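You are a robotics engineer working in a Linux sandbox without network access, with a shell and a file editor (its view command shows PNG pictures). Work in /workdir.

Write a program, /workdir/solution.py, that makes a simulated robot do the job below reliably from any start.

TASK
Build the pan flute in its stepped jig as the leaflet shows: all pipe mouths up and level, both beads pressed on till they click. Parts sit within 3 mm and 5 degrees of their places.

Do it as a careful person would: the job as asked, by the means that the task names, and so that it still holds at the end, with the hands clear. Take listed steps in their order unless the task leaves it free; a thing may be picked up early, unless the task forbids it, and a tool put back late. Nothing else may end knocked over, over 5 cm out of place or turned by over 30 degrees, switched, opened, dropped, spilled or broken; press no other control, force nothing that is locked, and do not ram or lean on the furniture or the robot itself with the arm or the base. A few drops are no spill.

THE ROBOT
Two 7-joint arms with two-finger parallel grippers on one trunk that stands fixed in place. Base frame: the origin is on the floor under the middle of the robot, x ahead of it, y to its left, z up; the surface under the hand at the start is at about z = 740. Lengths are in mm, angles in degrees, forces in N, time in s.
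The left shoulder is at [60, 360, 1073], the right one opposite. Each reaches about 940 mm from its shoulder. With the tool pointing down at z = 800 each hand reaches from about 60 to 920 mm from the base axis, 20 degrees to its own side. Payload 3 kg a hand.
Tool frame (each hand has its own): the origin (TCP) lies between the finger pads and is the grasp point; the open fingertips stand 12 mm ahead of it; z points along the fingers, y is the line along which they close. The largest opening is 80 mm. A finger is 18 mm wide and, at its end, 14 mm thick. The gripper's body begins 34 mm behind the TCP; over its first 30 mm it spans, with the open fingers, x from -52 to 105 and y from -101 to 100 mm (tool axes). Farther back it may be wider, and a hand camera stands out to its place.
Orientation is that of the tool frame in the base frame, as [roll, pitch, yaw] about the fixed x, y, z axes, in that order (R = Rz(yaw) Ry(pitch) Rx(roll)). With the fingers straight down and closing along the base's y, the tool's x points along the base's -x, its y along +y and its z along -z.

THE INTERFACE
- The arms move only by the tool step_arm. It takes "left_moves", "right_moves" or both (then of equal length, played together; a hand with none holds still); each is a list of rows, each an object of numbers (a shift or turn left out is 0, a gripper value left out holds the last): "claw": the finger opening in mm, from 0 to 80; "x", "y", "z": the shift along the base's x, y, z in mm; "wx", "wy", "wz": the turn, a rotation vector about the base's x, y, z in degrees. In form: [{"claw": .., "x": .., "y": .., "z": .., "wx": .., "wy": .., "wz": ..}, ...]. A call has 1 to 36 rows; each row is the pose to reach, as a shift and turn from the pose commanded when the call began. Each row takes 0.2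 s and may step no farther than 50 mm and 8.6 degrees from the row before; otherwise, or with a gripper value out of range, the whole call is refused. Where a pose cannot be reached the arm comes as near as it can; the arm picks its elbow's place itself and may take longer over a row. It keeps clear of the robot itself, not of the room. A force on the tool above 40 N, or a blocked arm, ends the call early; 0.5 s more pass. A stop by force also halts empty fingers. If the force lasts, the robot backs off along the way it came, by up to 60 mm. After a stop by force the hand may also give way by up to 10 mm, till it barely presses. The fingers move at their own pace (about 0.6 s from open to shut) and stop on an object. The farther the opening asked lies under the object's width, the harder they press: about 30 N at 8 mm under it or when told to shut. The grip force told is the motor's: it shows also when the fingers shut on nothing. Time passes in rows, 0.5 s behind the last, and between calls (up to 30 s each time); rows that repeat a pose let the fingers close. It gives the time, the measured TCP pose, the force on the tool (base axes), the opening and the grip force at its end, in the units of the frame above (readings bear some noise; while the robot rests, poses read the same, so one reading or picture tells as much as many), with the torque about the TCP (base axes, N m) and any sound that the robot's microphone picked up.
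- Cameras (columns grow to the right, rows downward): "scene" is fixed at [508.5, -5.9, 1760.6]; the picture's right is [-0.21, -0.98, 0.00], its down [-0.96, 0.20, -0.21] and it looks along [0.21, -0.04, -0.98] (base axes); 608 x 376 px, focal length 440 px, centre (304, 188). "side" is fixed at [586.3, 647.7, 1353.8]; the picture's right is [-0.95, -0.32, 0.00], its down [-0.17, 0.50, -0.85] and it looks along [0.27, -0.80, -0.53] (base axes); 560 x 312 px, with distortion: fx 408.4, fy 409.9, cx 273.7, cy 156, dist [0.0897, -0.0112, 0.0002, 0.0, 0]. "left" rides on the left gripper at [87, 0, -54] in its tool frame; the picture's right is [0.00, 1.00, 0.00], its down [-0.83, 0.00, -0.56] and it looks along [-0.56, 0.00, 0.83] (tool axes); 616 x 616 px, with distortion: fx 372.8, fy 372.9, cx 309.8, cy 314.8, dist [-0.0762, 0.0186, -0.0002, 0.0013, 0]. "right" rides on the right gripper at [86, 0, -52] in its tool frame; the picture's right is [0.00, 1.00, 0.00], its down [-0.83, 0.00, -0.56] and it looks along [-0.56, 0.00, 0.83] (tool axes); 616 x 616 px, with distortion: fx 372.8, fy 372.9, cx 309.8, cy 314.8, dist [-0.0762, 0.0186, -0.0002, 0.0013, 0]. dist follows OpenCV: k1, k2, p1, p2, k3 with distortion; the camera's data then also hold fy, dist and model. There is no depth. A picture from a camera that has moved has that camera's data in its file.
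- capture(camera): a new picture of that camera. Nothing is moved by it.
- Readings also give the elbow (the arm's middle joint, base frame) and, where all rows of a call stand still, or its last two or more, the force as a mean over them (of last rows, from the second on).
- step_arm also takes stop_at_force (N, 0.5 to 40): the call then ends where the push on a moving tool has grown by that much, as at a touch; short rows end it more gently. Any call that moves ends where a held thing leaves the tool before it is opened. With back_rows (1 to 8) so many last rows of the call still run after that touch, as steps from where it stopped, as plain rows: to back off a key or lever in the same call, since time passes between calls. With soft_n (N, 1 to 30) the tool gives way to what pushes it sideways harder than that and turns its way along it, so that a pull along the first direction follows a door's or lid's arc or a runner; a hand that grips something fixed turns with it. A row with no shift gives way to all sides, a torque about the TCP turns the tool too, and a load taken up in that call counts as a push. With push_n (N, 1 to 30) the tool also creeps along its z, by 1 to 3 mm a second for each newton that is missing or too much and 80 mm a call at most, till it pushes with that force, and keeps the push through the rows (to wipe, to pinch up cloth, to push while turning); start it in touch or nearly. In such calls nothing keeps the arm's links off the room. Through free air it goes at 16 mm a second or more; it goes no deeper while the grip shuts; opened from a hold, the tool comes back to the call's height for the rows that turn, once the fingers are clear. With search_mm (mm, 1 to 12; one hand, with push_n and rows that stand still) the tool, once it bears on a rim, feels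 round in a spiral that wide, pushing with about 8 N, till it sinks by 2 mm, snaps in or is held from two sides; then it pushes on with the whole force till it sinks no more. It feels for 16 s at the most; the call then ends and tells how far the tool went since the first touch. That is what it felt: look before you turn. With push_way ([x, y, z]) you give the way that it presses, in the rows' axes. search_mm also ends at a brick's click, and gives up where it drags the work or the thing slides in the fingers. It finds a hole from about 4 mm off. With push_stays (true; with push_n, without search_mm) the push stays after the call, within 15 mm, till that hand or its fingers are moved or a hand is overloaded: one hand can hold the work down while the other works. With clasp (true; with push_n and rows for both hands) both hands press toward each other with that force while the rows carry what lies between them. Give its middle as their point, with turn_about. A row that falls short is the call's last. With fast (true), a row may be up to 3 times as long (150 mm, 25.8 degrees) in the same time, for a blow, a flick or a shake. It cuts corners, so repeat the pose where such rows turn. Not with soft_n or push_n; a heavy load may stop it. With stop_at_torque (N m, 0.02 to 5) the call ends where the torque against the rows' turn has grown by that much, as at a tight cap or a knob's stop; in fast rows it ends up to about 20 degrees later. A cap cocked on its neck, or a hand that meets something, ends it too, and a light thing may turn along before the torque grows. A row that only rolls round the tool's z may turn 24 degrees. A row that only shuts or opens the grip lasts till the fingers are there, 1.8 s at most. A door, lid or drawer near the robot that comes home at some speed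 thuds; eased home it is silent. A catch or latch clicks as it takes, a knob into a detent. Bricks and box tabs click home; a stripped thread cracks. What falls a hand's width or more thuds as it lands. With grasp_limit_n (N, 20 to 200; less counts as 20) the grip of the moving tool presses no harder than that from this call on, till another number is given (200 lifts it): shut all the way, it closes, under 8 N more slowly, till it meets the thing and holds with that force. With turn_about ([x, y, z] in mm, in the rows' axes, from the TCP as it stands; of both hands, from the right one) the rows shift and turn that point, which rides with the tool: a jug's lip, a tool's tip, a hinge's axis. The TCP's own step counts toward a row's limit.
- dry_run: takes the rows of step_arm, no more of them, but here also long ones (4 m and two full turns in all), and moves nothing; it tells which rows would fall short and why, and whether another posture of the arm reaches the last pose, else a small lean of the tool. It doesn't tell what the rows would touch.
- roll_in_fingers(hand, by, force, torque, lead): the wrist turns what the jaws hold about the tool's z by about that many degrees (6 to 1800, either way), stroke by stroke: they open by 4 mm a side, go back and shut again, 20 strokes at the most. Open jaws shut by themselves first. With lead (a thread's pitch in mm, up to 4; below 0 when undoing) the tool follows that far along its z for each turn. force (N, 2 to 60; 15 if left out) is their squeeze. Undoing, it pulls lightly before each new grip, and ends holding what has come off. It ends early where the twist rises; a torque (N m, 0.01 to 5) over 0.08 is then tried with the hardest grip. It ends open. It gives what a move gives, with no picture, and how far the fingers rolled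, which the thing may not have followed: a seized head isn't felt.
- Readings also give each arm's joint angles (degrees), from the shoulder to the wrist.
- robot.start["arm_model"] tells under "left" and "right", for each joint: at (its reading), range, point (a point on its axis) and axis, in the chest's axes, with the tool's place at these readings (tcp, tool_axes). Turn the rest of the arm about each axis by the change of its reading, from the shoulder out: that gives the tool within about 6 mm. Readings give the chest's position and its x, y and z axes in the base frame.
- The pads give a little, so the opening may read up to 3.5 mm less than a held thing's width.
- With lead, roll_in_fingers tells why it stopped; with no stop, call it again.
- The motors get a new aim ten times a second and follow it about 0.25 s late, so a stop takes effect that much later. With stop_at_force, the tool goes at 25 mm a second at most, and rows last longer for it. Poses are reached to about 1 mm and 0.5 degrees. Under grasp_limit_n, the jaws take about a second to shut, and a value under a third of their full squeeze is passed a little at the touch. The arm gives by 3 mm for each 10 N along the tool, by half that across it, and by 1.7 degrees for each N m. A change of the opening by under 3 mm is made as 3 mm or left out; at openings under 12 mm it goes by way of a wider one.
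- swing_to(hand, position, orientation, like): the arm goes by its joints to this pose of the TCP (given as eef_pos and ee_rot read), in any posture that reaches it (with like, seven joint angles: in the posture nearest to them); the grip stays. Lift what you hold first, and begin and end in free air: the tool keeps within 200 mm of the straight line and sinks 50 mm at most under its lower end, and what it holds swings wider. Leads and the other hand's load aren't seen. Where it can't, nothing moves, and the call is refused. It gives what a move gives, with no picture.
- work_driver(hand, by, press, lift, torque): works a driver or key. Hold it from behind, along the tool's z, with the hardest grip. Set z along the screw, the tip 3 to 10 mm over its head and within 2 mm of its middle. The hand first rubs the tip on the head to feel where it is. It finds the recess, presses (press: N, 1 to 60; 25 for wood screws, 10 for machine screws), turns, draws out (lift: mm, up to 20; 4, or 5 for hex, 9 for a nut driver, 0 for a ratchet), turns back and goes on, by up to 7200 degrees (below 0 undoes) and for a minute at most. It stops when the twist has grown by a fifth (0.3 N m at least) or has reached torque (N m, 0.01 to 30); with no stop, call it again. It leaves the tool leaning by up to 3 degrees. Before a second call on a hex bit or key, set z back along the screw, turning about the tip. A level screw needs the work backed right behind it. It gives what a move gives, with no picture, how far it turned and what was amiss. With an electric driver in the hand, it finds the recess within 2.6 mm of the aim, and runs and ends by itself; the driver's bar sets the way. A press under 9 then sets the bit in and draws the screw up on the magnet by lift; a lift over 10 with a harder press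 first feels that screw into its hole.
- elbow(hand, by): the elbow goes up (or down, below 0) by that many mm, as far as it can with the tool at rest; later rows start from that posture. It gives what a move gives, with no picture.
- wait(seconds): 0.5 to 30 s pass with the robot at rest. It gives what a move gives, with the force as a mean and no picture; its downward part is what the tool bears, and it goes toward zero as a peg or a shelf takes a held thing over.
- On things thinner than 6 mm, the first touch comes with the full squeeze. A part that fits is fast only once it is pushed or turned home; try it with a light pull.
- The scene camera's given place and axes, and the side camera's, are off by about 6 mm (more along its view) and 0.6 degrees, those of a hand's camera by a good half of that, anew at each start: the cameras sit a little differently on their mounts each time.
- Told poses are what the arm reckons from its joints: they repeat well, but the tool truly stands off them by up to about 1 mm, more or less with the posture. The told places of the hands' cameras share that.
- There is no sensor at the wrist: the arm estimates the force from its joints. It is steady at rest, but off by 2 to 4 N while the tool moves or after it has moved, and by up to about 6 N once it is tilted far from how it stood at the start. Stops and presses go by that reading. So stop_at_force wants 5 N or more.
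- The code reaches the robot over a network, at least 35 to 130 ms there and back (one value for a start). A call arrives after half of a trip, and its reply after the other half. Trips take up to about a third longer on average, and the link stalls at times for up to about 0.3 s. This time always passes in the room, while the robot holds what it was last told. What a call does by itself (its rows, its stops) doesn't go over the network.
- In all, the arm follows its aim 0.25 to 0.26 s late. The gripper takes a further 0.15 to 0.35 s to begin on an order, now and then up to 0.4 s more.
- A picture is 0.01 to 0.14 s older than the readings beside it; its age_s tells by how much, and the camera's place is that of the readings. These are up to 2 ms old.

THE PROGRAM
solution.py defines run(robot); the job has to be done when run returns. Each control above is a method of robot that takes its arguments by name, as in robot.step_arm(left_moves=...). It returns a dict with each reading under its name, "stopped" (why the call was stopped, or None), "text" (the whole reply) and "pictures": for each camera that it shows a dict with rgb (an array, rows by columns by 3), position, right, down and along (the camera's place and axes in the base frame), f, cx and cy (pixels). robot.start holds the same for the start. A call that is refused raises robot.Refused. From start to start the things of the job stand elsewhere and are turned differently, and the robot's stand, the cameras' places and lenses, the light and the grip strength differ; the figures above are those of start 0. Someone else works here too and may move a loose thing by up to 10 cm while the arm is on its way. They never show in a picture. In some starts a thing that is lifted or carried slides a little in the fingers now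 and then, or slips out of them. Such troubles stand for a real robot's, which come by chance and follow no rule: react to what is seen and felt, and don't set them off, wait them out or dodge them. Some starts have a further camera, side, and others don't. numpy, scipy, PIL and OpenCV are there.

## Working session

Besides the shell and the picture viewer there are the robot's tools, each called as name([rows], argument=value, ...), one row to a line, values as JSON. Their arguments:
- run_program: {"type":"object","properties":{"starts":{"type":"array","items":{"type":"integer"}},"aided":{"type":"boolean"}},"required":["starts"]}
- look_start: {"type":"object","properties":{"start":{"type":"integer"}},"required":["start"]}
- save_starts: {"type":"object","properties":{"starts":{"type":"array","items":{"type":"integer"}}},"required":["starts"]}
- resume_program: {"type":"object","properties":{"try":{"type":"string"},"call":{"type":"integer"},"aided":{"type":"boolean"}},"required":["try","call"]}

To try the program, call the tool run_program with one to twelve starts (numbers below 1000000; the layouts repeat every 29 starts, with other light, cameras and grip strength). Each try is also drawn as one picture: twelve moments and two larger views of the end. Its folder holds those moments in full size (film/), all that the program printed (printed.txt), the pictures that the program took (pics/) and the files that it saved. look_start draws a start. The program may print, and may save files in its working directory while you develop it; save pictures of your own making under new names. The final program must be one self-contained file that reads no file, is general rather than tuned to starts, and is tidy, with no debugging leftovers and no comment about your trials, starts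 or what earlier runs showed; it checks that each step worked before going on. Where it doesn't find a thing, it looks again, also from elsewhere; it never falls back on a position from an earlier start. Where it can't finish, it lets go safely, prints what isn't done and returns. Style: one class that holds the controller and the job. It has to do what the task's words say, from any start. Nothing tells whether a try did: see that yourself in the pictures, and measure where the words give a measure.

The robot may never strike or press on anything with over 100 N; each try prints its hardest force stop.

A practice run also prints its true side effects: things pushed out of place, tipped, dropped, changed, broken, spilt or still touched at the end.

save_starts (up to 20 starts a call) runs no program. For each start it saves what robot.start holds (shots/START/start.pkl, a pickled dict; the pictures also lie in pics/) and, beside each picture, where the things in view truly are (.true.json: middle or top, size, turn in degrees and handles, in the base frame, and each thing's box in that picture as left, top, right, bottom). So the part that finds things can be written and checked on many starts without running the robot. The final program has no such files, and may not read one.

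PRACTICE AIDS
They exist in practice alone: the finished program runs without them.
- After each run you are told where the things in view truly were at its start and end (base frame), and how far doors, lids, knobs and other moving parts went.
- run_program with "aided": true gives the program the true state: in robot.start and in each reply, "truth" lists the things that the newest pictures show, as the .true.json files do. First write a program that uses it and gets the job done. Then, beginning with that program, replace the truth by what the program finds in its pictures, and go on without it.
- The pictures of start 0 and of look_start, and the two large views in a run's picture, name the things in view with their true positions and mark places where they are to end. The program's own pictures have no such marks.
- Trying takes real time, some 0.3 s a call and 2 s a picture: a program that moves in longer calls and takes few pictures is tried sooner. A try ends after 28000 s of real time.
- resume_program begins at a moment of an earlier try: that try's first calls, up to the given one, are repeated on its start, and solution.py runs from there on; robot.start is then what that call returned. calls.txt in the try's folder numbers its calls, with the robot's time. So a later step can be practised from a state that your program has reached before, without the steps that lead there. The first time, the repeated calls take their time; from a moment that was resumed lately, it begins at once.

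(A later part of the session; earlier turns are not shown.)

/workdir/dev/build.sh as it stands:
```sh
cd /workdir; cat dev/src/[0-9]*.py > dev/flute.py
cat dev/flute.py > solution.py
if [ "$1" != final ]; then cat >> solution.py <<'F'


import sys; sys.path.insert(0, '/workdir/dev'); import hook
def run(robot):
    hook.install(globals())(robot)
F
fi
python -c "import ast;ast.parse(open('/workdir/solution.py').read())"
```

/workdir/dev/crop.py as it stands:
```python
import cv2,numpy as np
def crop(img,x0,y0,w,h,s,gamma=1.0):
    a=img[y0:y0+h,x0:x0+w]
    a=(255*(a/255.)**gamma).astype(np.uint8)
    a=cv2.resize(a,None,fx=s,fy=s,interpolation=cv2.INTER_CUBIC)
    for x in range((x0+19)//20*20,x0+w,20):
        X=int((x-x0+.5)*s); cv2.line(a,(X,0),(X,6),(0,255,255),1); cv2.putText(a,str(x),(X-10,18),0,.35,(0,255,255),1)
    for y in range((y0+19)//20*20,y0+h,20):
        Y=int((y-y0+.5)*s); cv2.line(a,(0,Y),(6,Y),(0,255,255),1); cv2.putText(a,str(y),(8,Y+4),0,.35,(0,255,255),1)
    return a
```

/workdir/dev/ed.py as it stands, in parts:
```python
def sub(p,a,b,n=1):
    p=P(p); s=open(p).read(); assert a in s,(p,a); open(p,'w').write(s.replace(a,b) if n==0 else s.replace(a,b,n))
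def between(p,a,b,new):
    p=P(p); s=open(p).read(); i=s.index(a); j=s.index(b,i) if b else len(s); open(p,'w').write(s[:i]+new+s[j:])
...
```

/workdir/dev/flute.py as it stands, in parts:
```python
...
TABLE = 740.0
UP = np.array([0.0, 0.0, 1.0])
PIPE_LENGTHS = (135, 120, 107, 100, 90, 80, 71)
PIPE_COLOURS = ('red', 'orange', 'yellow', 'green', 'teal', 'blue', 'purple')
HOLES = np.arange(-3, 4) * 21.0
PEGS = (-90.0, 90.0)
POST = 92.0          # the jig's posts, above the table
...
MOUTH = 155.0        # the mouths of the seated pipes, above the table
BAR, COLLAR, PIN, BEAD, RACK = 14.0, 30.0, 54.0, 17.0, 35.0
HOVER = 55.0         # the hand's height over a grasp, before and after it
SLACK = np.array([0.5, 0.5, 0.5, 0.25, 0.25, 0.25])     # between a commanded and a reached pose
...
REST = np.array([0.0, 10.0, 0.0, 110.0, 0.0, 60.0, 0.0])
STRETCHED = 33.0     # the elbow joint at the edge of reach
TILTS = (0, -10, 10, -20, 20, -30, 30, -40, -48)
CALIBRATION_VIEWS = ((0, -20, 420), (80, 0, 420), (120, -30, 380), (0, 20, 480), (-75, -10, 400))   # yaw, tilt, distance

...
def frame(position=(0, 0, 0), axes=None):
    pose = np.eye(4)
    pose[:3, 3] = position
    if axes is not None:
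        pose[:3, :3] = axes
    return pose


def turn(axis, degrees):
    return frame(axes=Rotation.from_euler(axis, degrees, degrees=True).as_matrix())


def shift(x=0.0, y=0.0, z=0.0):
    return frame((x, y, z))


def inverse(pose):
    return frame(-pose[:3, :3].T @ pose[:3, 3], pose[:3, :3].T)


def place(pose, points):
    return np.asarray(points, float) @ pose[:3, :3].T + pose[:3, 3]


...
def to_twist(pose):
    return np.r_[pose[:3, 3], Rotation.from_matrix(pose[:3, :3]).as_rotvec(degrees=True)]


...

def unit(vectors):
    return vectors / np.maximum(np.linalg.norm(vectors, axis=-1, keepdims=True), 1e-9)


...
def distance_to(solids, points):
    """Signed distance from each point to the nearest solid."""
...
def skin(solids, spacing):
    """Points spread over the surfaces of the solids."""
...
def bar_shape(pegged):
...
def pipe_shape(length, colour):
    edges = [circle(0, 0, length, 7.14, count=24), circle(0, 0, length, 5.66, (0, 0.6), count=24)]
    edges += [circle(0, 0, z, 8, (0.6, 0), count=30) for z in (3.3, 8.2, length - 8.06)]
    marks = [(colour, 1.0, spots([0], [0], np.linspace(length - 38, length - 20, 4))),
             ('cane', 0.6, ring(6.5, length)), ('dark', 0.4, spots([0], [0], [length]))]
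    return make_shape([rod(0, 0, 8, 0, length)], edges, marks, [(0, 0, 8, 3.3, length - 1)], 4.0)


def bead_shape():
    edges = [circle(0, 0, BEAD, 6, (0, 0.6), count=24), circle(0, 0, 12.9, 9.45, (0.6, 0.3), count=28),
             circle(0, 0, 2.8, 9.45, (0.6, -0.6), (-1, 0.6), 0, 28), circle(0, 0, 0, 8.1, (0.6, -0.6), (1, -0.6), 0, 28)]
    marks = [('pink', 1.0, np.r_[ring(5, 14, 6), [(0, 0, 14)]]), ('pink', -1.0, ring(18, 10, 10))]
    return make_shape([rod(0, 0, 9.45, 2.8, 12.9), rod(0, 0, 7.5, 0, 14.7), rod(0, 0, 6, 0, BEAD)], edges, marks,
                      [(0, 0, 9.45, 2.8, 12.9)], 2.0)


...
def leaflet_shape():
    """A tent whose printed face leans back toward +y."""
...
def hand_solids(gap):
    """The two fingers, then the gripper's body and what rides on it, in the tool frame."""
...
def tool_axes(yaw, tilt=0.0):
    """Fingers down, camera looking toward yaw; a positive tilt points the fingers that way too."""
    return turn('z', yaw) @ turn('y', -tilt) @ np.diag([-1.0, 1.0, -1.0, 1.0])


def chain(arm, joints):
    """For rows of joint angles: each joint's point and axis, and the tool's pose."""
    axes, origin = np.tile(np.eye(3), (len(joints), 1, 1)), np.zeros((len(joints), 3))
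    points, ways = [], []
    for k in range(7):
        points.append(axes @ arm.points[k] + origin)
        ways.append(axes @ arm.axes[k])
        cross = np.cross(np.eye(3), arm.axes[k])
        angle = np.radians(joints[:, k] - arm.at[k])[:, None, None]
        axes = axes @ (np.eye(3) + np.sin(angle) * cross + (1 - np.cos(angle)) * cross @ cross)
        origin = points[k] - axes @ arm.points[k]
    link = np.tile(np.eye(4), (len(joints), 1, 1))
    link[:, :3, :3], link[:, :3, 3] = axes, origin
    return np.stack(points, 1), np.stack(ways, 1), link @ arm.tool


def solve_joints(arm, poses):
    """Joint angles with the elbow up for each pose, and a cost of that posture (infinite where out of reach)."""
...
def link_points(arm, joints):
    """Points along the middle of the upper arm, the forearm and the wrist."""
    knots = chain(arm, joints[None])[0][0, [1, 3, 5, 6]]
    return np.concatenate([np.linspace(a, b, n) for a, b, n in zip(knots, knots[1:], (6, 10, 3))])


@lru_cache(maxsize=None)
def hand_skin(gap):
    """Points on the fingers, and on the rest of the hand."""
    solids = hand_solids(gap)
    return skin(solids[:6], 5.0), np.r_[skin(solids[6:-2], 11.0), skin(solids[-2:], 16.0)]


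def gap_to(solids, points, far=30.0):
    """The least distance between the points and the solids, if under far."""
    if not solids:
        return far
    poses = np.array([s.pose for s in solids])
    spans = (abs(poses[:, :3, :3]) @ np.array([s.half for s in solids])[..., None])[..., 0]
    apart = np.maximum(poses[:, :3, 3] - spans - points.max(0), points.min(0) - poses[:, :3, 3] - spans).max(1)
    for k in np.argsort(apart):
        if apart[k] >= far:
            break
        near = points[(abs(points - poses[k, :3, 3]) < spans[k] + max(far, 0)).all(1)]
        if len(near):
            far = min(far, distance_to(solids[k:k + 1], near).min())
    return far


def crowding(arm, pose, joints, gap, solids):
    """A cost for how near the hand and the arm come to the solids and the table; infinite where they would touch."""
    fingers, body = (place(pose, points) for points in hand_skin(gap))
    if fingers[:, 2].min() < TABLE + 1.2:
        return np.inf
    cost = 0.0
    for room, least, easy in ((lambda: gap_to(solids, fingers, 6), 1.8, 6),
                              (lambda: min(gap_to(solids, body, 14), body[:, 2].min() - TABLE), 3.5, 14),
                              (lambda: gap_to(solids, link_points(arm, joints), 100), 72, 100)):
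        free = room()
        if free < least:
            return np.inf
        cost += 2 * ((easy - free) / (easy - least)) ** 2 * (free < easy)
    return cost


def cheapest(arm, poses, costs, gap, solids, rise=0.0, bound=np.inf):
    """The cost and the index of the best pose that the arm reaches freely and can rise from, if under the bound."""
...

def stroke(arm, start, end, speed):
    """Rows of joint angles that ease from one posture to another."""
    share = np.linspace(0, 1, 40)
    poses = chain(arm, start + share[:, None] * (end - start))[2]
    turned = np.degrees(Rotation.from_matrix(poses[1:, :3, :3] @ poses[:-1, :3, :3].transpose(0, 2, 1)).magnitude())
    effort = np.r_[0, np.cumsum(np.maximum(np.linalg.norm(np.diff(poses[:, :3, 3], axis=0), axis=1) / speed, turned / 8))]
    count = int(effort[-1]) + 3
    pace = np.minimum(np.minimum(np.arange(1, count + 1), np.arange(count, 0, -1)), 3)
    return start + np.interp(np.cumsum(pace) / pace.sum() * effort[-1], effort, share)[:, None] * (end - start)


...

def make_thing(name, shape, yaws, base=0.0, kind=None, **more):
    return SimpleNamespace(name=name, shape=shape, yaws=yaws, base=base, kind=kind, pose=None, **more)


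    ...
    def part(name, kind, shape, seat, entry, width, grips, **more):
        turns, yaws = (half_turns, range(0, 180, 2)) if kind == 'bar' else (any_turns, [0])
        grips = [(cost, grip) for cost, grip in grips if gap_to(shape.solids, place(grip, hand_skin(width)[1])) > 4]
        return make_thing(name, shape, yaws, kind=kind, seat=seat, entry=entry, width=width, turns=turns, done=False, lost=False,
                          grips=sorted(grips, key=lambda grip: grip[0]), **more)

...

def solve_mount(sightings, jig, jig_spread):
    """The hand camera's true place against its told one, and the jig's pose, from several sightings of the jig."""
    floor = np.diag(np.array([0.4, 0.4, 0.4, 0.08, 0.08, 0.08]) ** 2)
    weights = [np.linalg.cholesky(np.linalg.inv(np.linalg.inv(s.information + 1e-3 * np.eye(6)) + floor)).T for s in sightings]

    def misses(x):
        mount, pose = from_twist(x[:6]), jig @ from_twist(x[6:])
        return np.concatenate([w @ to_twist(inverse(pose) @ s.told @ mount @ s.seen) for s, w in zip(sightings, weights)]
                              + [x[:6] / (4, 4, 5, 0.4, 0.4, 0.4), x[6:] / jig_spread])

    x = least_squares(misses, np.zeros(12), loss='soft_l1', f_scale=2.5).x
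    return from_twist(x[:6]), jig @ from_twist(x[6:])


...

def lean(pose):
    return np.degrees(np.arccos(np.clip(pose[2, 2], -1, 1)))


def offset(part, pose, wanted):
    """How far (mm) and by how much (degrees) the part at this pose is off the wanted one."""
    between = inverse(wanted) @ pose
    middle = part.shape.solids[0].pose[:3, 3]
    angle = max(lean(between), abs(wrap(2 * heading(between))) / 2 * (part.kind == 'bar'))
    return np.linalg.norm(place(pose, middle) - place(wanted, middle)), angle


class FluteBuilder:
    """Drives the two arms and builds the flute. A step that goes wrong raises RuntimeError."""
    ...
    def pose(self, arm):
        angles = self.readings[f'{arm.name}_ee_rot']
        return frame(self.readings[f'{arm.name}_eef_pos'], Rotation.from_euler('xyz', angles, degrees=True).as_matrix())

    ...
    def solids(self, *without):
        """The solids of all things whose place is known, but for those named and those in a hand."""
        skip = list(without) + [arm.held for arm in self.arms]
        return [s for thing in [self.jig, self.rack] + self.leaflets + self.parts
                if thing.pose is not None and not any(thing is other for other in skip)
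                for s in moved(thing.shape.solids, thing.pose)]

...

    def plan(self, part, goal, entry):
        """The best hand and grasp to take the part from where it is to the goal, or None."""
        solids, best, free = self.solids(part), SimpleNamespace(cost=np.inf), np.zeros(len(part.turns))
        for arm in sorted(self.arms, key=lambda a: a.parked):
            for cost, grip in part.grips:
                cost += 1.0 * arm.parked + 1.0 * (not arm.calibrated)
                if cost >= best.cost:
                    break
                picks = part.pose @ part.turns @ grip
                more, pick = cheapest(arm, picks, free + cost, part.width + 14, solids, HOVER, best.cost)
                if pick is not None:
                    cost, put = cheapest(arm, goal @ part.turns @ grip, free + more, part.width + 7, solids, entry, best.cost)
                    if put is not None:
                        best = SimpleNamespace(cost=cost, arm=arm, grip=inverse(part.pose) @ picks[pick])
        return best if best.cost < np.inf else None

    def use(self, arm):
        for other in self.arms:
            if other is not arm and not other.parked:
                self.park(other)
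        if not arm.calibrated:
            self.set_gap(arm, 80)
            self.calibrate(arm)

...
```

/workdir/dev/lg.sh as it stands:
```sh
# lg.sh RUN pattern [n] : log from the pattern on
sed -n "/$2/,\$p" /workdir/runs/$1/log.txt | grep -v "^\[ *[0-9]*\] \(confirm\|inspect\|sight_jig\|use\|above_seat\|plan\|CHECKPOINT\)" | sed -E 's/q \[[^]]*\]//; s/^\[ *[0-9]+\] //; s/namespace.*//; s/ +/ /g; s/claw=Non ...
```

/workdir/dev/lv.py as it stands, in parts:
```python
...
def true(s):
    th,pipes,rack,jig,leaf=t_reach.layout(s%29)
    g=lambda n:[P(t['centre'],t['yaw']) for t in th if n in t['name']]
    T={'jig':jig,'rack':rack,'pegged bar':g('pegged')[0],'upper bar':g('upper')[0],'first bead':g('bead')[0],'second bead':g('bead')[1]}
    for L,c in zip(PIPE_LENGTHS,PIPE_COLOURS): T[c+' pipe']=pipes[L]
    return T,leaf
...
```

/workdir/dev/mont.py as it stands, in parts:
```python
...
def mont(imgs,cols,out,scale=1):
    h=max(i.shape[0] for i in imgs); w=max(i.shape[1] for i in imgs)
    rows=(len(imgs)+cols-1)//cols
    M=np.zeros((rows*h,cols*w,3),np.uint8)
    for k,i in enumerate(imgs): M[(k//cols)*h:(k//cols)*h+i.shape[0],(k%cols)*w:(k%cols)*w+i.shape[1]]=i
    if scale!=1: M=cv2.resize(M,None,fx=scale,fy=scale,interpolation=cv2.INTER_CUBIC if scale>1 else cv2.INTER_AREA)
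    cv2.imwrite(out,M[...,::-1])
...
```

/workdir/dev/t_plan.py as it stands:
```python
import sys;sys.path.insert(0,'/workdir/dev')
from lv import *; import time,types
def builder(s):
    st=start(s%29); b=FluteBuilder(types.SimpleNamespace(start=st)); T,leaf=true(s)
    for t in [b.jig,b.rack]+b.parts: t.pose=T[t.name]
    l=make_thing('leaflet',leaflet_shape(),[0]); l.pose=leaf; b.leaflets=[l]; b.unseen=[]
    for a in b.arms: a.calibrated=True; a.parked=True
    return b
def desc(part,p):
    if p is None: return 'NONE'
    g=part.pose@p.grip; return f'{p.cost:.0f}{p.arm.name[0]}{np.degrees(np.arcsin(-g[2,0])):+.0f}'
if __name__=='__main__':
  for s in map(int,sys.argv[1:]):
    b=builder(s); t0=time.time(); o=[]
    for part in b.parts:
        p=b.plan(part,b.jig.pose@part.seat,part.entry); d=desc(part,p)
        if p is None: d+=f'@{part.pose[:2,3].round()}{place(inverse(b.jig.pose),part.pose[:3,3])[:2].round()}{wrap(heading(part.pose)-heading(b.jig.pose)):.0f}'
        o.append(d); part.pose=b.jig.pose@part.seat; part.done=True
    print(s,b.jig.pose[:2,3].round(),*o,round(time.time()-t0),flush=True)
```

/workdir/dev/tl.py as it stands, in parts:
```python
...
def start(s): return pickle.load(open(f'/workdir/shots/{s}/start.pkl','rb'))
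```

View /workdir/v/m.png

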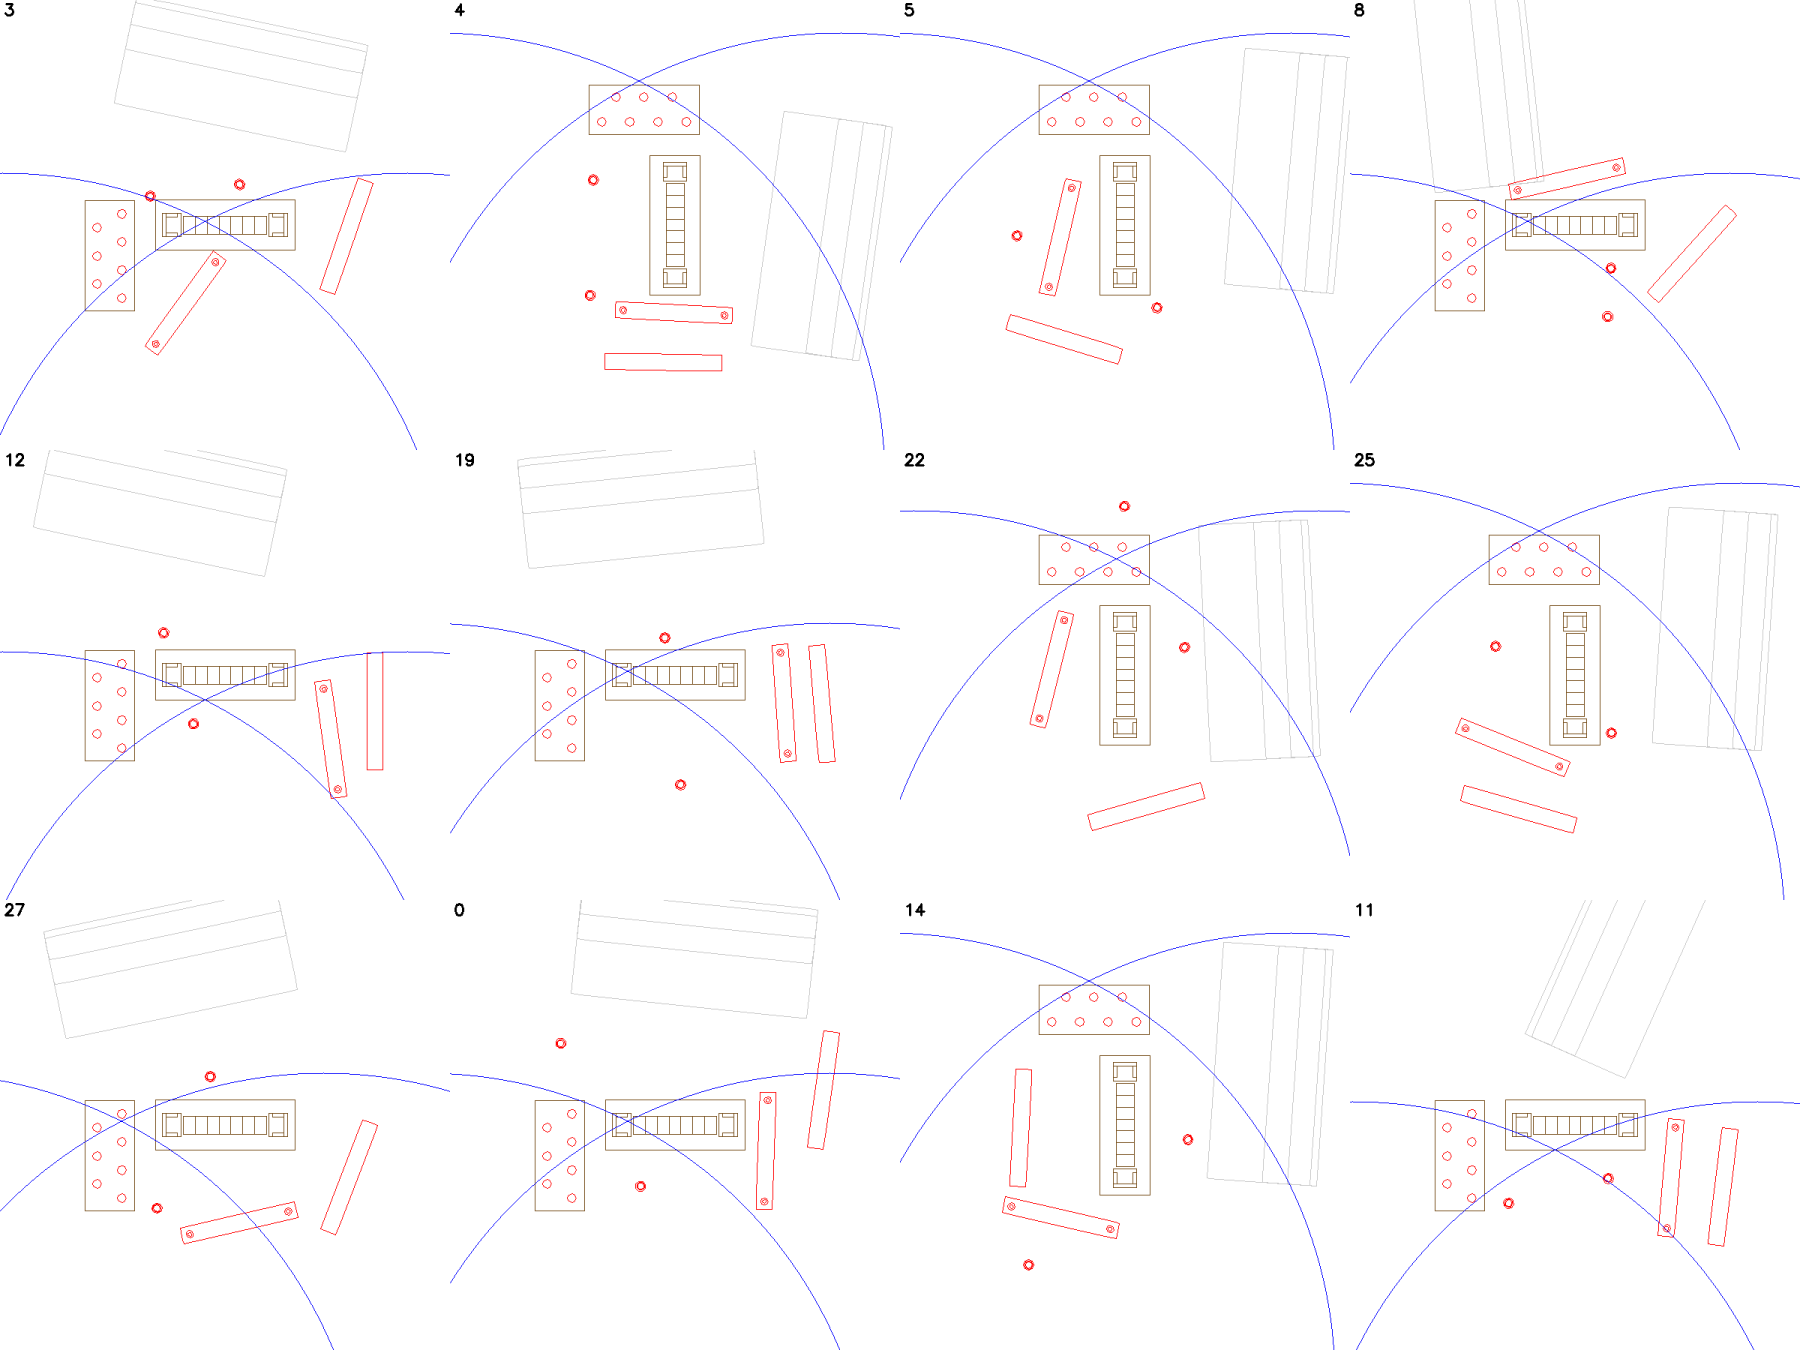

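```bash
cd /workdir; cat > dev/t_opt.py <<'E'
from t_plan import *
from scipy.optimize import differential_evolution
def reach(arm,P):
    # margin of the wrist centre from the shoulder's sphere
    pts=arm.points; S=pts[1]
    z=P[:,:3,2]; W=P[:,:3,3]-arm.back*z; v=S-W; al=(v*z).sum(1); ac=np.linalg.norm(v-al[:,None]*z,axis=1)
    return arm.span-np.hypot(al,ac-arm.side)
def prep(arm):
    q=REST.copy()[None]; q[0,3]=STRETCHED; p,w,t=chain(arm,q); p,w,t=p[0],w[0],t[0]
    # wrist centre: meeting of joints 5 and 6
    s=np.linalg.lstsq(np.c_[w[4],-w[5]],p[5]-p[4],rcond=None)[0]; W=p[4]+s[0]*w[4]
    l=place(inverse(t),W); arm.back=-l[2]; arm.side=np.hypot(*l[:2]); arm.span=np.linalg.norm(W-p[1]); return arm.back,arm.side,arm.span
def poses(c,X,gap):
    yaw,tilt,roll,dx,up=X
    A=Rotation.from_euler('ZXY',np.c_[yaw,roll,-tilt],degrees=True).as_matrix()@np.diag([-1.,1,-1])
    tips=np.array([(x,y,12) for x in(-9,9) for y in(-gap/2-14.5,gap/2+14.5)]); low=-(A[:,2]@tips.T).min(1)
    P=np.tile(np.eye(4),(len(A),1,1)); P[:,:3,:3]=A; P[:,2,3]=TABLE+2+low+up
    P[:,:2,3]=c-A[:,:2,2]*8+unit(A[:,:,0]*(1,1,0))[:,:2]*dx[:,None]; return P
if __name__=='__main__':
  for a in sys.argv[1:]:
    s,k=map(int,a.split(':')); b=builder(s); part=b.parts[9+k]; c=part.pose[:2,3]
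    print(a,c,place(inverse(b.jig.pose),part.pose[:3,3]).round(),[np.round(prep(x)) for x in b.arms][0])
    sol=[x for x in b.solids(part) if np.linalg.norm(x.pose[:2,3]-c)<200+x.half.max()]
    gap=26; f,body=hand_skin(gap); body=body[body[:,2]>-150]
    for arm in b.arms:
        def m(X):
            P=poses(c,X,gap); w=lambda p:p@P[:,:3,:3].transpose(0,2,1)+P[:,None,:3,3]
            B=w(body[::2]); return np.c_[distance_to(sol,w(f[::2])).min(1)-1.5,np.minimum(distance_to(sol,B).min(1),B[...,2].min(1)-TABLE)-3,reach(arm,P)/2]
        best=None
        for y0 in (-180,-90,0,90):
            r=differential_evolution(lambda X:-m(X).min(1),[(y0-45,y0+45),(-50,36),(-12,12),(-5,5),(0,6)],vectorized=True,updating='deferred',maxiter=25,popsize=8,polish=False,seed=0)
            print('  ',arm.name,r.x.round(),m(r.x[:,None])[0].round(1),np.isfinite(solve_joints(arm,poses(c,r.x[:,None],gap))[1]),flush=True) if r.fun<15 else None
E
time python dev/t_opt.py 3:0 3:1 12:0 19:0 27:0
```

```text
3:0 [816.  98.] [-133.   51.    0.] [207.  88. 718.]
   left [-186.    3.    9.   -1.    5.] [-0.3 -2.8 -2.8] [False]
   left [-78.  20. -12.   4.   4.] [ 6.8 -4.5 -2. ] [False]
   left [-8. -1. -9. -5.  4.] [-0.5 -2.5 -2.4] [False]
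   left [83.  1. -4. -4.  4.] [ 3.9 -3.6  6.5] [ True]
   right [-165.  -27.   11.    3.    4.] [-10.1 -11.9 -11.6] [False]
   right [-133.  -19.   10.   -4.    4.] [  0.1 -12.8  -8.8] [False]
   right [ 38.  21. -12.  -1.   5.] [-3.4 -9.8 -9.3] [False]
   right [ 54.  21. -12.  -5.   6.] [-1.8 -9.5 -9.1] [False]
3:1 [837. -61.] [26. 72.  0.] [207.  88. 718.]
   left [-218.  -33.   12.    5.    2.] [ 9.1 -9.9 -4.1] [False]
   left [-79.  29.  11.   5.   3.] [-0.8 -6.5 -5.1] [False]
   left [ 11.  28. -10.  -1.   5.] [11.5 -5.2 -4.3] [False]
   left [106. -44.   1.  -4.   4.] [-2.6 -6.  -5.9] [False]
   right [-139.  -17.  -12.    5.    5.] [ 7.7 -1.1 -0.9] [False]
   right [-133.  -17.  -11.   -4.    6.] [ 5.1 -1.5  0. ] [False]
   right [ 7. 14.  2.  5.  6.] [9.6 1.3 7.8] [ True]
   right [ 80.  -4. -10.  -1.   6.] [-0.1 -6.5 -6.4] [False]
12:0 [890.  74.] [-109.   75.    0.] [207.  88. 718.]
   left [-192.  -23.   12.    5.    5.] [20.8 -5.7 -5.9] [False]
   left [-82.  36.  12.   2.   3.] [ 1.3 -7.2 -6.8] [False]
   left [ -7.  24. -12.  -2.   3.] [14.7 -5.9 -4. ] [False]
   left [ 99. -34. -12.  -4.   3.] [ 1.9 -5.8 -5.9] [False]
19:0 [831. -67.] [-18.  66.   0.] [207.  88. 718.]
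   left [-189.  -22.   12.    1.    6.] [12.2 -4.8 -5.3] [False]
   left [-76.  30.  12.  -5.   5.] [-5.4 -5.4 -4.2] [False]
   left [-11.  24. -12.  -5.   5.] [14.1 -5.3 -5.1] [False]
   left [102. -30. -12.   3.   6.] [-1.9 -4.3 -3.8] [False]
   right [-189.  -16.   11.    1.    6.] [11.3 -0.9 -0.7] [False]
   right [-117.  -24.  -12.   -3.    5.] [2.7 2.2 2.3] [False]
   right [ 1.  8. 10. -2.  6.] [14.1  3.9  4.1] [ True]
   right [90.  4. -5.  4.  5.] [-2.3 -3.1 -2.9] [False]
27:0 [ 851. -159.] [-26.  86.   0.] [207.  88. 718.]
   right [-178.  -11.  -10.    5.    6.] [35.8 10.1 10.1] [ True]
   right [-122.  -33.  -12.    5.    5.] [17.2  7.2 10.8] [False]
   right [-4. 13. -8.  5.  6.] [25.4  9.4  9.8] [ True]
   right [69. 22.  4. -4.  6.] [13.1  3.4  3.4] [ True]
real	0m20.280s
user	0m19.732s
sys	0m0.179s
```

```bash
cd /workdir; cat dev/ed.py dev/mont.py dev/z.py; python - <<'E'
import sys;sys.path.insert(0,'dev')
from mont import mont; import cv2
ims=[cv2.imread(f'shots/{s}/pics/'+[f for f in __import__('os').listdir(f'shots/{s}/pics') if f.endswith('scene.png')][0])[...,::-1] for s in (4,5,8,12,19,22)]
mont(ims,3,'v/m.png',1)
E
sh dev/lg.sh 013_start102 "seat left\|seat right" 400 200 | grep -B3 -A6 "saf': 28" | tail -30
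```

```text
def sub(p,a,b,n=1):
    p=P(p); s=open(p).read(); assert a in s,(p,a); open(p,'w').write(s.replace(a,b) if n==0 else s.replace(a,b,n))
def between(p,a,b,new):
    p=P(p); s=open(p).read(); i=s.index(a); j=s.index(b,i) if b else len(s); open(p,'w').write(s[:i]+new+s[j:])
def P(p):
    import glob
    return glob.glob(f'/workdir/dev/src/{p}_*.py')[0] if p.isdigit() else p
import sys,pickle,numpy as np,cv2
def mont(imgs,cols,out,scale=1):
    h=max(i.shape[0] for i in imgs); w=max(i.shape[1] for i in imgs)
    rows=(len(imgs)+cols-1)//cols
    M=np.zeros((rows*h,cols*w,3),np.uint8)
    for k,i in enumerate(imgs): M[(k//cols)*h:(k//cols)*h+i.shape[0],(k%cols)*w:(k%cols)*w+i.shape[1]]=i
    if scale!=1: M=cv2.resize(M,None,fx=scale,fy=scale,interpolation=cv2.INTER_CUBIC if scale>1 else cv2.INTER_AREA)
    cv2.imwrite(out,M[...,::-1])
if __name__=='__main__':
    S=pickle.load(open(sys.argv[1],'rb'))
    idx=[int(a) for a in sys.argv[3].split(',')]
    mont([np.ascontiguousarray(S[i]['pic']['rgb']) for i in idx],int(sys.argv[4]),sys.argv[2],float(sys.argv[5]) if len(sys.argv)>5 else 1)
import sys,pickle; sys.path.insert(0,'/workdir/dev')
from crop import crop; from mont import mont
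D=pickle.load(open(f'/workdir/runs/{sys.argv[1]}/views.pkl','rb'))['views']
ims=[]
for a in sys.argv[3:]:
    k,x,y,w=map(int,a.split(',')); ims.append(crop(D[k]['rgb'],x,y,w,w,450/w,0.65))
mont(ims,int(sys.argv[2]),'/workdir/v/m.png')
 look #73
 fit first bead [73] sup 0.80 n 47 at [606.1 -63.7 876.8] -69.8 d [0.53 0.19 0.73 0.05 0.73 0.02] 0.0s
 fit first bead [73] sup 0.80 n 47 at [606. -63.7 876.8] -69.8 d [0.47 0.2 0.73 0.08 1.4 0.03] 0.0s
 play r n=11 {'saf': 28} t=298.4 at [608.4 -62.6 889.9] err [ 1.8 1.3 17.2 0.2 -0.8 0.1] F [-5.4, -3.4, 34.1] gap 17.0 38.7 
 look #74
 play r n=3 claw=26 t=300.8 at [608.4 -62. 890.7] err [ 1.8 1.9 18. 0.1 -0.5 0.1] F [-0.5, 1.0, 1.3] gap 26.0 0.1 {'heard': 'snap'}
 play r n=7 t=302.8 at [606.6 -63.8 945.9] err [0. 0.1 0.2 0.1 0.1 0.1] F [-0.7, 0.4, -3.5] gap 26.0 0.0 
 look #75
 fit whole [75] sup 0.76 n 944 at [515.2 -64.6 739.7] 180.0 d [ 0.21 0.34 0.17 0.04 0.03 -0.05] 0.1s
 fit first bead [75] sup 0.77 n 62 at [606.7 -63.2 872.7] -69.8 d [-0.11 -1.01 0.29 0.04 0.03 -0. ] 0.0s
```

View /workdir/v/m.png

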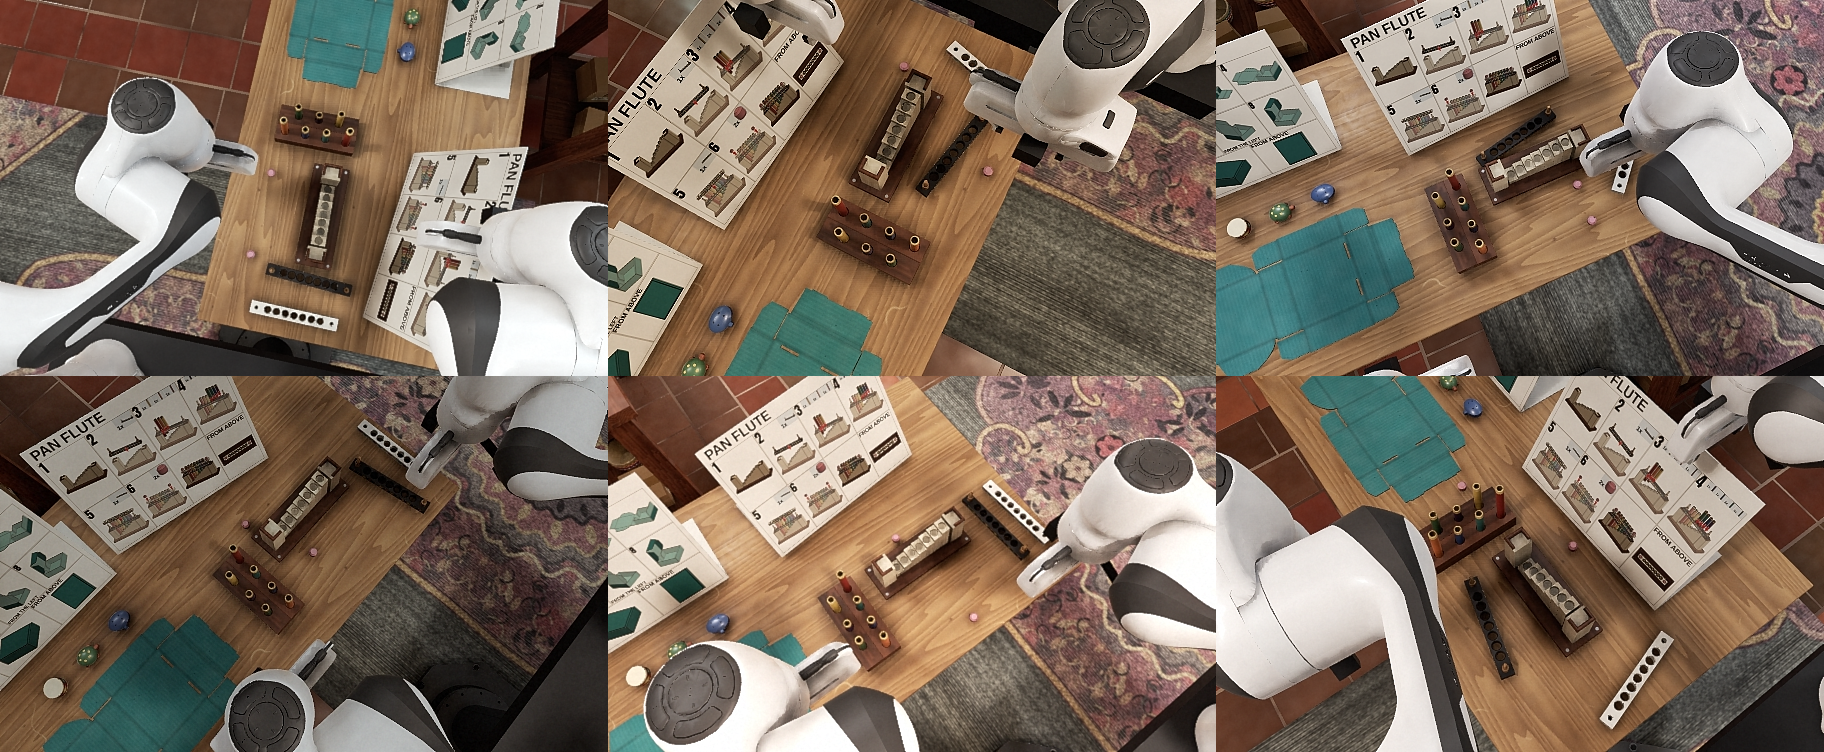

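```bash
cd /workdir; cp -r dev/src dev/old/src_ctx3; python - <<'E'
import sys;sys.path.insert(0,'dev')
from ed import *
sub('00',"STRETCHED = 33.0     # the elbow joint at the edge of reach\nTILTS = (0, -10, 10, -20, 20, -30, 30, -40, -48)\n",
"STRETCHED = 33.0     # the elbow joint at the edge of reach\nARM_SPAN, WRIST_BACK, WRIST_SIDE = 718.0, 207.0, 88.0   # shoulder to wrist; wrist behind and beside the tool's origin\n")
sub('00',"HOVER = 55.0 ","SPARE = 9            # how much wider than a part the fingers open\nHOVER = 55.0 ")
sub('10',"""def unit(vectors)""",'''def lean(poses):
    """The angle between a pose's z axis and the vertical."""
    return np.degrees(np.arccos(np.clip(poses[..., 2, 2], -1, 1)))


def unit(vectors)''')
between('50','@lru_cache','def stroke','''@lru_cache(maxsize=None)
def hand_skin(gap):
    """Points on the fingers, and on the rest of the hand."""
    solids = hand_solids(gap)
    return skin(solids[:6], 5.0), np.r_[skin(solids[6:-2], 11.0), skin(solids[-2:], 16.0)]


@lru_cache(maxsize=None)
def hand_corners(gap):
    return skin(hand_solids(gap), 300.0)


def bounds(solids):
    poses = np.array([s.pose for s in solids])
    return poses[:, :3, 3], (abs(poses[:, :3, :3]) @ np.array([s.half for s in solids])[..., None])[..., 0]


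def gap_to(solids, points, far=30.0):
    """The least distance between the points and the solids, if under far."""
    if not solids:
        return far
    middles, spans = bounds(solids)
    apart = np.maximum(middles - spans - points.max(0), points.min(0) - middles - spans).max(1)
    for k in np.argsort(apart):
        if apart[k] >= far:
            break
        near = points[(abs(points - middles[k]) < spans[k] + max(far, 0)).all(1)]
        if len(near):
            far = min(far, distance_to(solids[k:k + 1], near).min())
    return far


def sift(arm, poses, gap, solids):
    """The indices of the tool poses that are not plainly out of reach or in collision."""
    to_shoulder = arm.points[1] - poses[:, :3, 3] + WRIST_BACK * poses[:, :3, 2]
    along = (to_shoulder * poses[:, :3, 2]).sum(1)
    across = np.linalg.norm(np.cross(to_shoulder, poses[:, :3, 2]), axis=1)
    keep = np.flatnonzero(np.hypot(along, across - WRIST_SIDE) < ARM_SPAN)
    keep = keep[(poses[keep, 2, :3] @ hand_corners(gap).T).min(1) + poses[keep, 2, 3] > TABLE + 1.2]
    if not len(keep):
        return keep
    points = np.r_[hand_corners(gap), hand_skin(gap)[1][::9]] @ poses[keep, :3, :3].transpose(0, 2, 1) + poses[keep, None, :3, 3]
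    middles, spans = bounds(solids)
    for k in np.flatnonzero((abs(middles - np.clip(middles, points.min((0, 1)), points.max((0, 1)))) < spans).all(1)):
        near = points[..., 2] < middles[k, 2] + spans[k, 2] + 1.8
        free = np.ones(near.shape, bool)
        free[near] = distance_to(solids[k:k + 1], points[near]) > 1.8
        keep, points = keep[free.all(1)], points[free.all(1)]
    return keep


def crowding(arm, pose, joints, gap, solids, load=None):
    """A cost for how near the hand, its load and the arm come to the solids and the table; infinite where they touch."""
    fingers, body = (place(pose, points) for points in hand_skin(gap))
    cost = 0.0
    for room, least, easy in ((lambda: gap_to(solids, fingers, 6), 1.8, 6),
                              (lambda: min(gap_to(solids, body, 14), body[:, 2].min() - TABLE), 3.5, 14),
                              (lambda: gap_to(solids, link_points(arm, joints), 100), 72, 100),
                              (lambda: 8 if load is None else gap_to(solids, place(pose, load), 8), 2.5, 8)):
        free = room()
        if free < least:
            return np.inf
        cost += 2 * ((easy - free) / (easy - least)) ** 2 * (free < easy)
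    return cost


def cheapest(arm, poses, costs, gap, solids, rise=0.0, bound=np.inf, load=None):
    """The cost and the index of the best pose that the arm reaches freely and can rise from, if under the bound."""
    keep = np.flatnonzero(costs < bound)
    keep, best = keep[sift(arm, poses[keep], gap, solids)], None
    if len(keep):
        poses = poses[keep]
        joints, posture = solve_joints(arm, np.r_[poses, shift(z=rise) @ poses] if rise else poses)
        costs = costs[keep] + posture.reshape(-1, len(poses)).max(0)
        for k in np.argsort(costs):
            if costs[k] >= bound:
                break
            total = costs[k] + crowding(arm, poses[k], joints[k], gap, solids, load)
            if total < bound and all(gap_to(solids, place(poses[k], hand_skin(gap)[1]) + z * UP, 4) > 2 for z in np.arange(20, rise + 10, 20)):
                bound, best = total, keep[k]
    return (np.inf, None) if best is None else (bound, best)


''')
between('60','def make_thing','def solve_mount','''def make_thing(name, shape, yaws, kind=None, **more):
    return SimpleNamespace(name=name, shape=shape, yaws=yaws, kind=kind, pose=None, lost=False, **more)


def make_hold(cost, pose, width, exact=True, rolls=(0,), reach=0.0):
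    """A way to hold a part: the tool's pose in the part's frame. Only an exact hold will do for seating it.
    The tool may come rolled about a point between the pads, where the part rights itself as they close."""
    return SimpleNamespace(cost=cost, pose=pose, width=width, exact=exact, roll_costs=(np.array(rolls) / 6) ** 2,
                           rolls=np.array([shift(z=reach) @ turn('x', roll) @ shift(z=-reach) for roll in rolls]))


def bar_holds(pegged):
    holds = []
    for tilt in range(-48, 49, 8):
        tips = 12 * np.cos(np.radians(tilt)) + 9 * abs(np.sin(np.radians(tilt))) + 2
        for x in (0, -21, 21, -42, 42, -58, 58, -78, 78, -96, 96):
            holds.append(make_hold(((x - 21) / 35) ** 2, shift(x, 0, tips) @ tool_axes(0, tilt), 28, abs(x) < 60))
        for x in (-31.5, 31.5, -73.5, 73.5):
            holds += [make_hold((x / 35) ** 2, shift(x, 8, 7) @ turn('x', -90) @ tool_axes(yaw, tilt), 14, False) for yaw in (0, 180)]
        if pegged:
            holds += [make_hold(3, shift(PEGS[1], 0, COLLAR + tips) @ tool_axes(yaw, tilt), 7, False) for yaw in range(0, 360, 15)]
    return holds


def round_holds(width, stations, pad_points, rolls=(0,)):
    """Holds across a round part, with a station (cost, height) of its axis at a point (cost, x, z) between the pads."""
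    return [make_hold(cost + more, shift(z=height) @ tool_axes(0, tilt) @ shift(-x, 0, -z), width, True, rolls, z)
            for cost, height in stations for more, x, z in pad_points for tilt in range(-180, 180, 8)]


def make_parts():
    """The parts in the leaflet's order. seat: the place in the jig; entry: the height over it where the part is free;
    turns: the turns that leave it the same; rests: the ways it can lie on the table, the upright one first."""
    def part(name, kind, shape, seat, entry, holds, rests):
        return make_thing(name, shape, range(0, 180, 2) if kind == 'bar' else [0], kind, seat=seat, entry=entry, holds=holds,
                          turns=np.array([turn('z', angle) for angle in range(0, 360, 180 if kind == 'bar' else 10)]),
                          rests=[resting(shape, tilt) for tilt in rests], done=False, misses=[])

    def bar(name, pegged, height, entry):
        return part(name, 'bar', bar_shape(pegged), shift(z=height), entry, bar_holds(pegged), (0, 90))

    parts = [bar('pegged bar', True, POST, 16)]
    for x, length, colour in zip(HOLES, PIPE_LENGTHS, PIPE_COLOURS):
        stations = [(0, length - 16), (1.4, length - 9), (2.6, length - 3), (2, length - 30), (4, length / 2), (6, 16)]
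        holds = round_holds(16, stations, [(0, 0, 0), (1.5, 0, 7), (2, -6, 8), (2, 6, 8)])
        parts.append(part(f'{colour} pipe', 'pipe', pipe_shape(length, colour), shift(x, 0, MOUTH - length),
                          POST + BAR + 10 - MOUTH + length, holds, (0, 90, 180)))
    parts.append(bar('upper bar', False, POST + COLLAR, MOUTH + 10 - POST - COLLAR))
    pad_points = [(0, 0, 7), (0.5, -4, 7.5), (0.5, 4, 7.5), (1.2, -6, 8), (1.2, 6, 8), (3, 0, 11), (4, -5, 11), (4, 5, 11)]
    holds = round_holds(19, [(0, 8)], pad_points, (0, -5, 5, -10, 10))
    return parts + [part(f'{order} bead', 'bead', bead_shape(), shift(x, 0, POST + COLLAR + BAR), 22, holds, (0, 90, 130, 180))
                    for order, x in zip(('first', 'second'), PEGS)]


def middle_of(shape):
    return shape.solids[0].pose[:3, 3]


def resting(shape, tilt):
    """The pose of a shape that is tipped about its x axis, with its middle over the origin and its lowest point at 0."""
    pose = turn('x', tilt) @ frame(-middle_of(shape))
    return shift(z=-place(pose, skin(shape.solids, 1.5))[:, 2].min()) @ pose


''')
between('60','def lean(pose)','def offset','')
sub('60',"part.shape.solids[0].pose[:3, 3]","middle_of(part.shape)")
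between('70','    def plan(self','    def use(self','''    def plan(self, part, goals, entry, exact=True, bound=np.inf):
        """The best hand and hold to take the part from where it is to one of the goals, or None."""
        solids, best, goals = self.solids(part), SimpleNamespace(cost=bound, arm=None), np.reshape(goals, (-1, 1, 4, 4))
        holds = [hold for hold in part.holds if hold.exact or not exact]
        tools = part.turns @ np.array([hold.pose for hold in holds])[:, None]
        least = slant(part.pose @ tools).min(1) + slant(goals[0] @ tools).min(1) + [hold.cost for hold in holds]
        for k in np.argsort(least):
            hold, gap = holds[k], holds[k].width + SPARE
            if least[k] >= best.cost:
                break
            if gap_to(part.shape.solids, place(hold.pose, hand_skin(gap)[1])) < 4:
                continue
            picks, puts = (part.pose @ tools[k, :, None] @ hold.rolls).reshape(-1, 4, 4), (goals @ tools[k]).reshape(-1, 4, 4)
            costs = hold.cost + slant(picks) + np.resize(hold.roll_costs, len(picks))
            for miss in part.misses:
                costs += 5 * (abs((picks - miss)[:, :3] * (40, 40, 40, 1)).max((1, 2)) < 15)
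            for arm in sorted(self.arms, key=lambda a: a.parked):
                cost, pick = cheapest(arm, picks, costs + arm.parked + (not arm.calibrated), gap, solids, HOVER,
                                      best.cost - slant(puts).min())
                if pick is not None:
                    cost, put = cheapest(arm, puts, cost + slant(puts), gap, solids, entry, best.cost)
                    if put is not None:
                        best = SimpleNamespace(cost=cost, arm=arm, hold=hold, roll=hold.rolls[pick % len(hold.rolls)],
                                               approach=inverse(part.pose) @ picks[pick])
        return best if best.arm else None

''')
sub('50','def chain(arm','''def slant(tools):
    """A cost for how far tool poses are from pointing straight down."""
    return np.where(lean(tools) > 80, (180 - lean(tools)) / 30, np.inf)


def chain(arm''')
E
cat > dev/t_plan.py <<'E'
import sys;sys.path.insert(0,'/workdir/dev')
from lv import *; import time,types
def builder(s):
    st=start(s%29); b=FluteBuilder(types.SimpleNamespace(start=st)); T,leaf=true(s)
    for t in [b.jig,b.rack]+b.parts: t.pose=T[t.name]
    if s%29 in (8,11): leaf=b.jig.pose@shift(-40,330,0)
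    l=make_thing('leaflet',leaflet_shape(),[0]); l.pose=leaf; b.leaflets=[l]; b.unseen=[]
    for a in b.arms: a.calibrated=True; a.parked=True
    return b
def desc(part,p):
    if p is None: return 'NONE'
    g=part.pose@p.approach; r=to_twist(p.roll)[3]
    return f'{p.cost:.0f}{p.arm.name[0]}{np.degrees(np.arcsin(-g[2,0])):+.0f}'+(f'r{r:.0f}' if abs(r)>1 else '')+('' if p.hold.exact else f'w{p.hold.width}')
if __name__=='__main__':
  for s in map(int,sys.argv[1:]):
    b=builder(s); t0=time.time(); o=[]
    for part in b.parts:
        t1=time.time(); p=b.plan(part,b.jig.pose@part.seat,part.entry); d=desc(part,p)
        if time.time()-t1>3: d+=f'({time.time()-t1:.0f}s)'
        o.append(d); part.pose=b.jig.pose@part.seat; part.done=True
    print(s,*o,round(time.time()-t0),flush=True)
E
sh dev/build.sh; export OMP_NUM_THREADS=1 OPENBLAS_NUM_THREADS=1; (python dev/t_plan.py 0 1 3 4 5 8 12 > /tmp/a.txt &  python dev/t_plan.py 2 9 14 19 22 25 27 > /tmp/b.txt; wait); cat /tmp/a.txt /tmp/b.txt
```

```text
0 2r-0 2l+12 2r+4 4l+20 2r+4 3r+12 2r+4 3r+12 2r-0 15l-36 3r+4 4
1 2r-0 1l+4 2l+4 3l+12 2r+12 4l+12 2r+12 4r+28 2r-0 3l+4 3r+4 5
3 1r-0 1l+4 2l+4 3l+12 2r+12 4l+12 2r+12 4r+28 4r-0 NONE NONE 5
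4 NONE 1r+4 2r+4 2r+4 2l-4 2l-4 2r+4 2r+4 2l-0 3r-4 3l-4 5
5 NONE 1r+4 2r+4 2r+4 2l-4 2l-4 2r+4 2r+4 2r-0 3r-4 6l-20 7
8 NONE 2l+12 2r+4 4l+20 2r+4 3r+12 2r+4 3r+12 2r-0 5l+20 3r+4 5
12 5r+16 3l+20 4r+20 7l+28(4s) 5r+20 8l+28(7s) 4r+20 8r+36(7s) 6r-24 NONE 3r+4 26
2 1r-0 2r+20 2r+4 3r+12 2r+4 2r+4 2r+4 2r+4 3r+8 3r+4 5r+4 4
9 2r-0 2l+12 2r+4 4l+20 2r+4 3r+12 2r+4 3r+12 2r-0 3l+4 3r+4 5
14 1r-0 1r+4 2r+4 2r+4 2l-4 2l-4 2r+4 2r+4 2r-0 7l-12 3r-4 4
19 1r-0 2l+12 2r+4 4l+20 2r+4 3r+12 2r+4 3r+12 2r-0 NONE 3r+4 4
22 1r-0 1r+4 2l+4 2r+12 2l+4 2l+4 2l+4 2l+12 2l-0 NONE NONE 3
25 1r-0 1r+4 2r+4 2r+4 2l-4 2l-4 2r+4 2r+4 2r-0 3r-4 12r+12r-5 4
27 1r-0 2r+12 2r+4 2r+12 2r+4 2r+4 2r+4 2r+4 2r-0 NONE 3r+4 3
```

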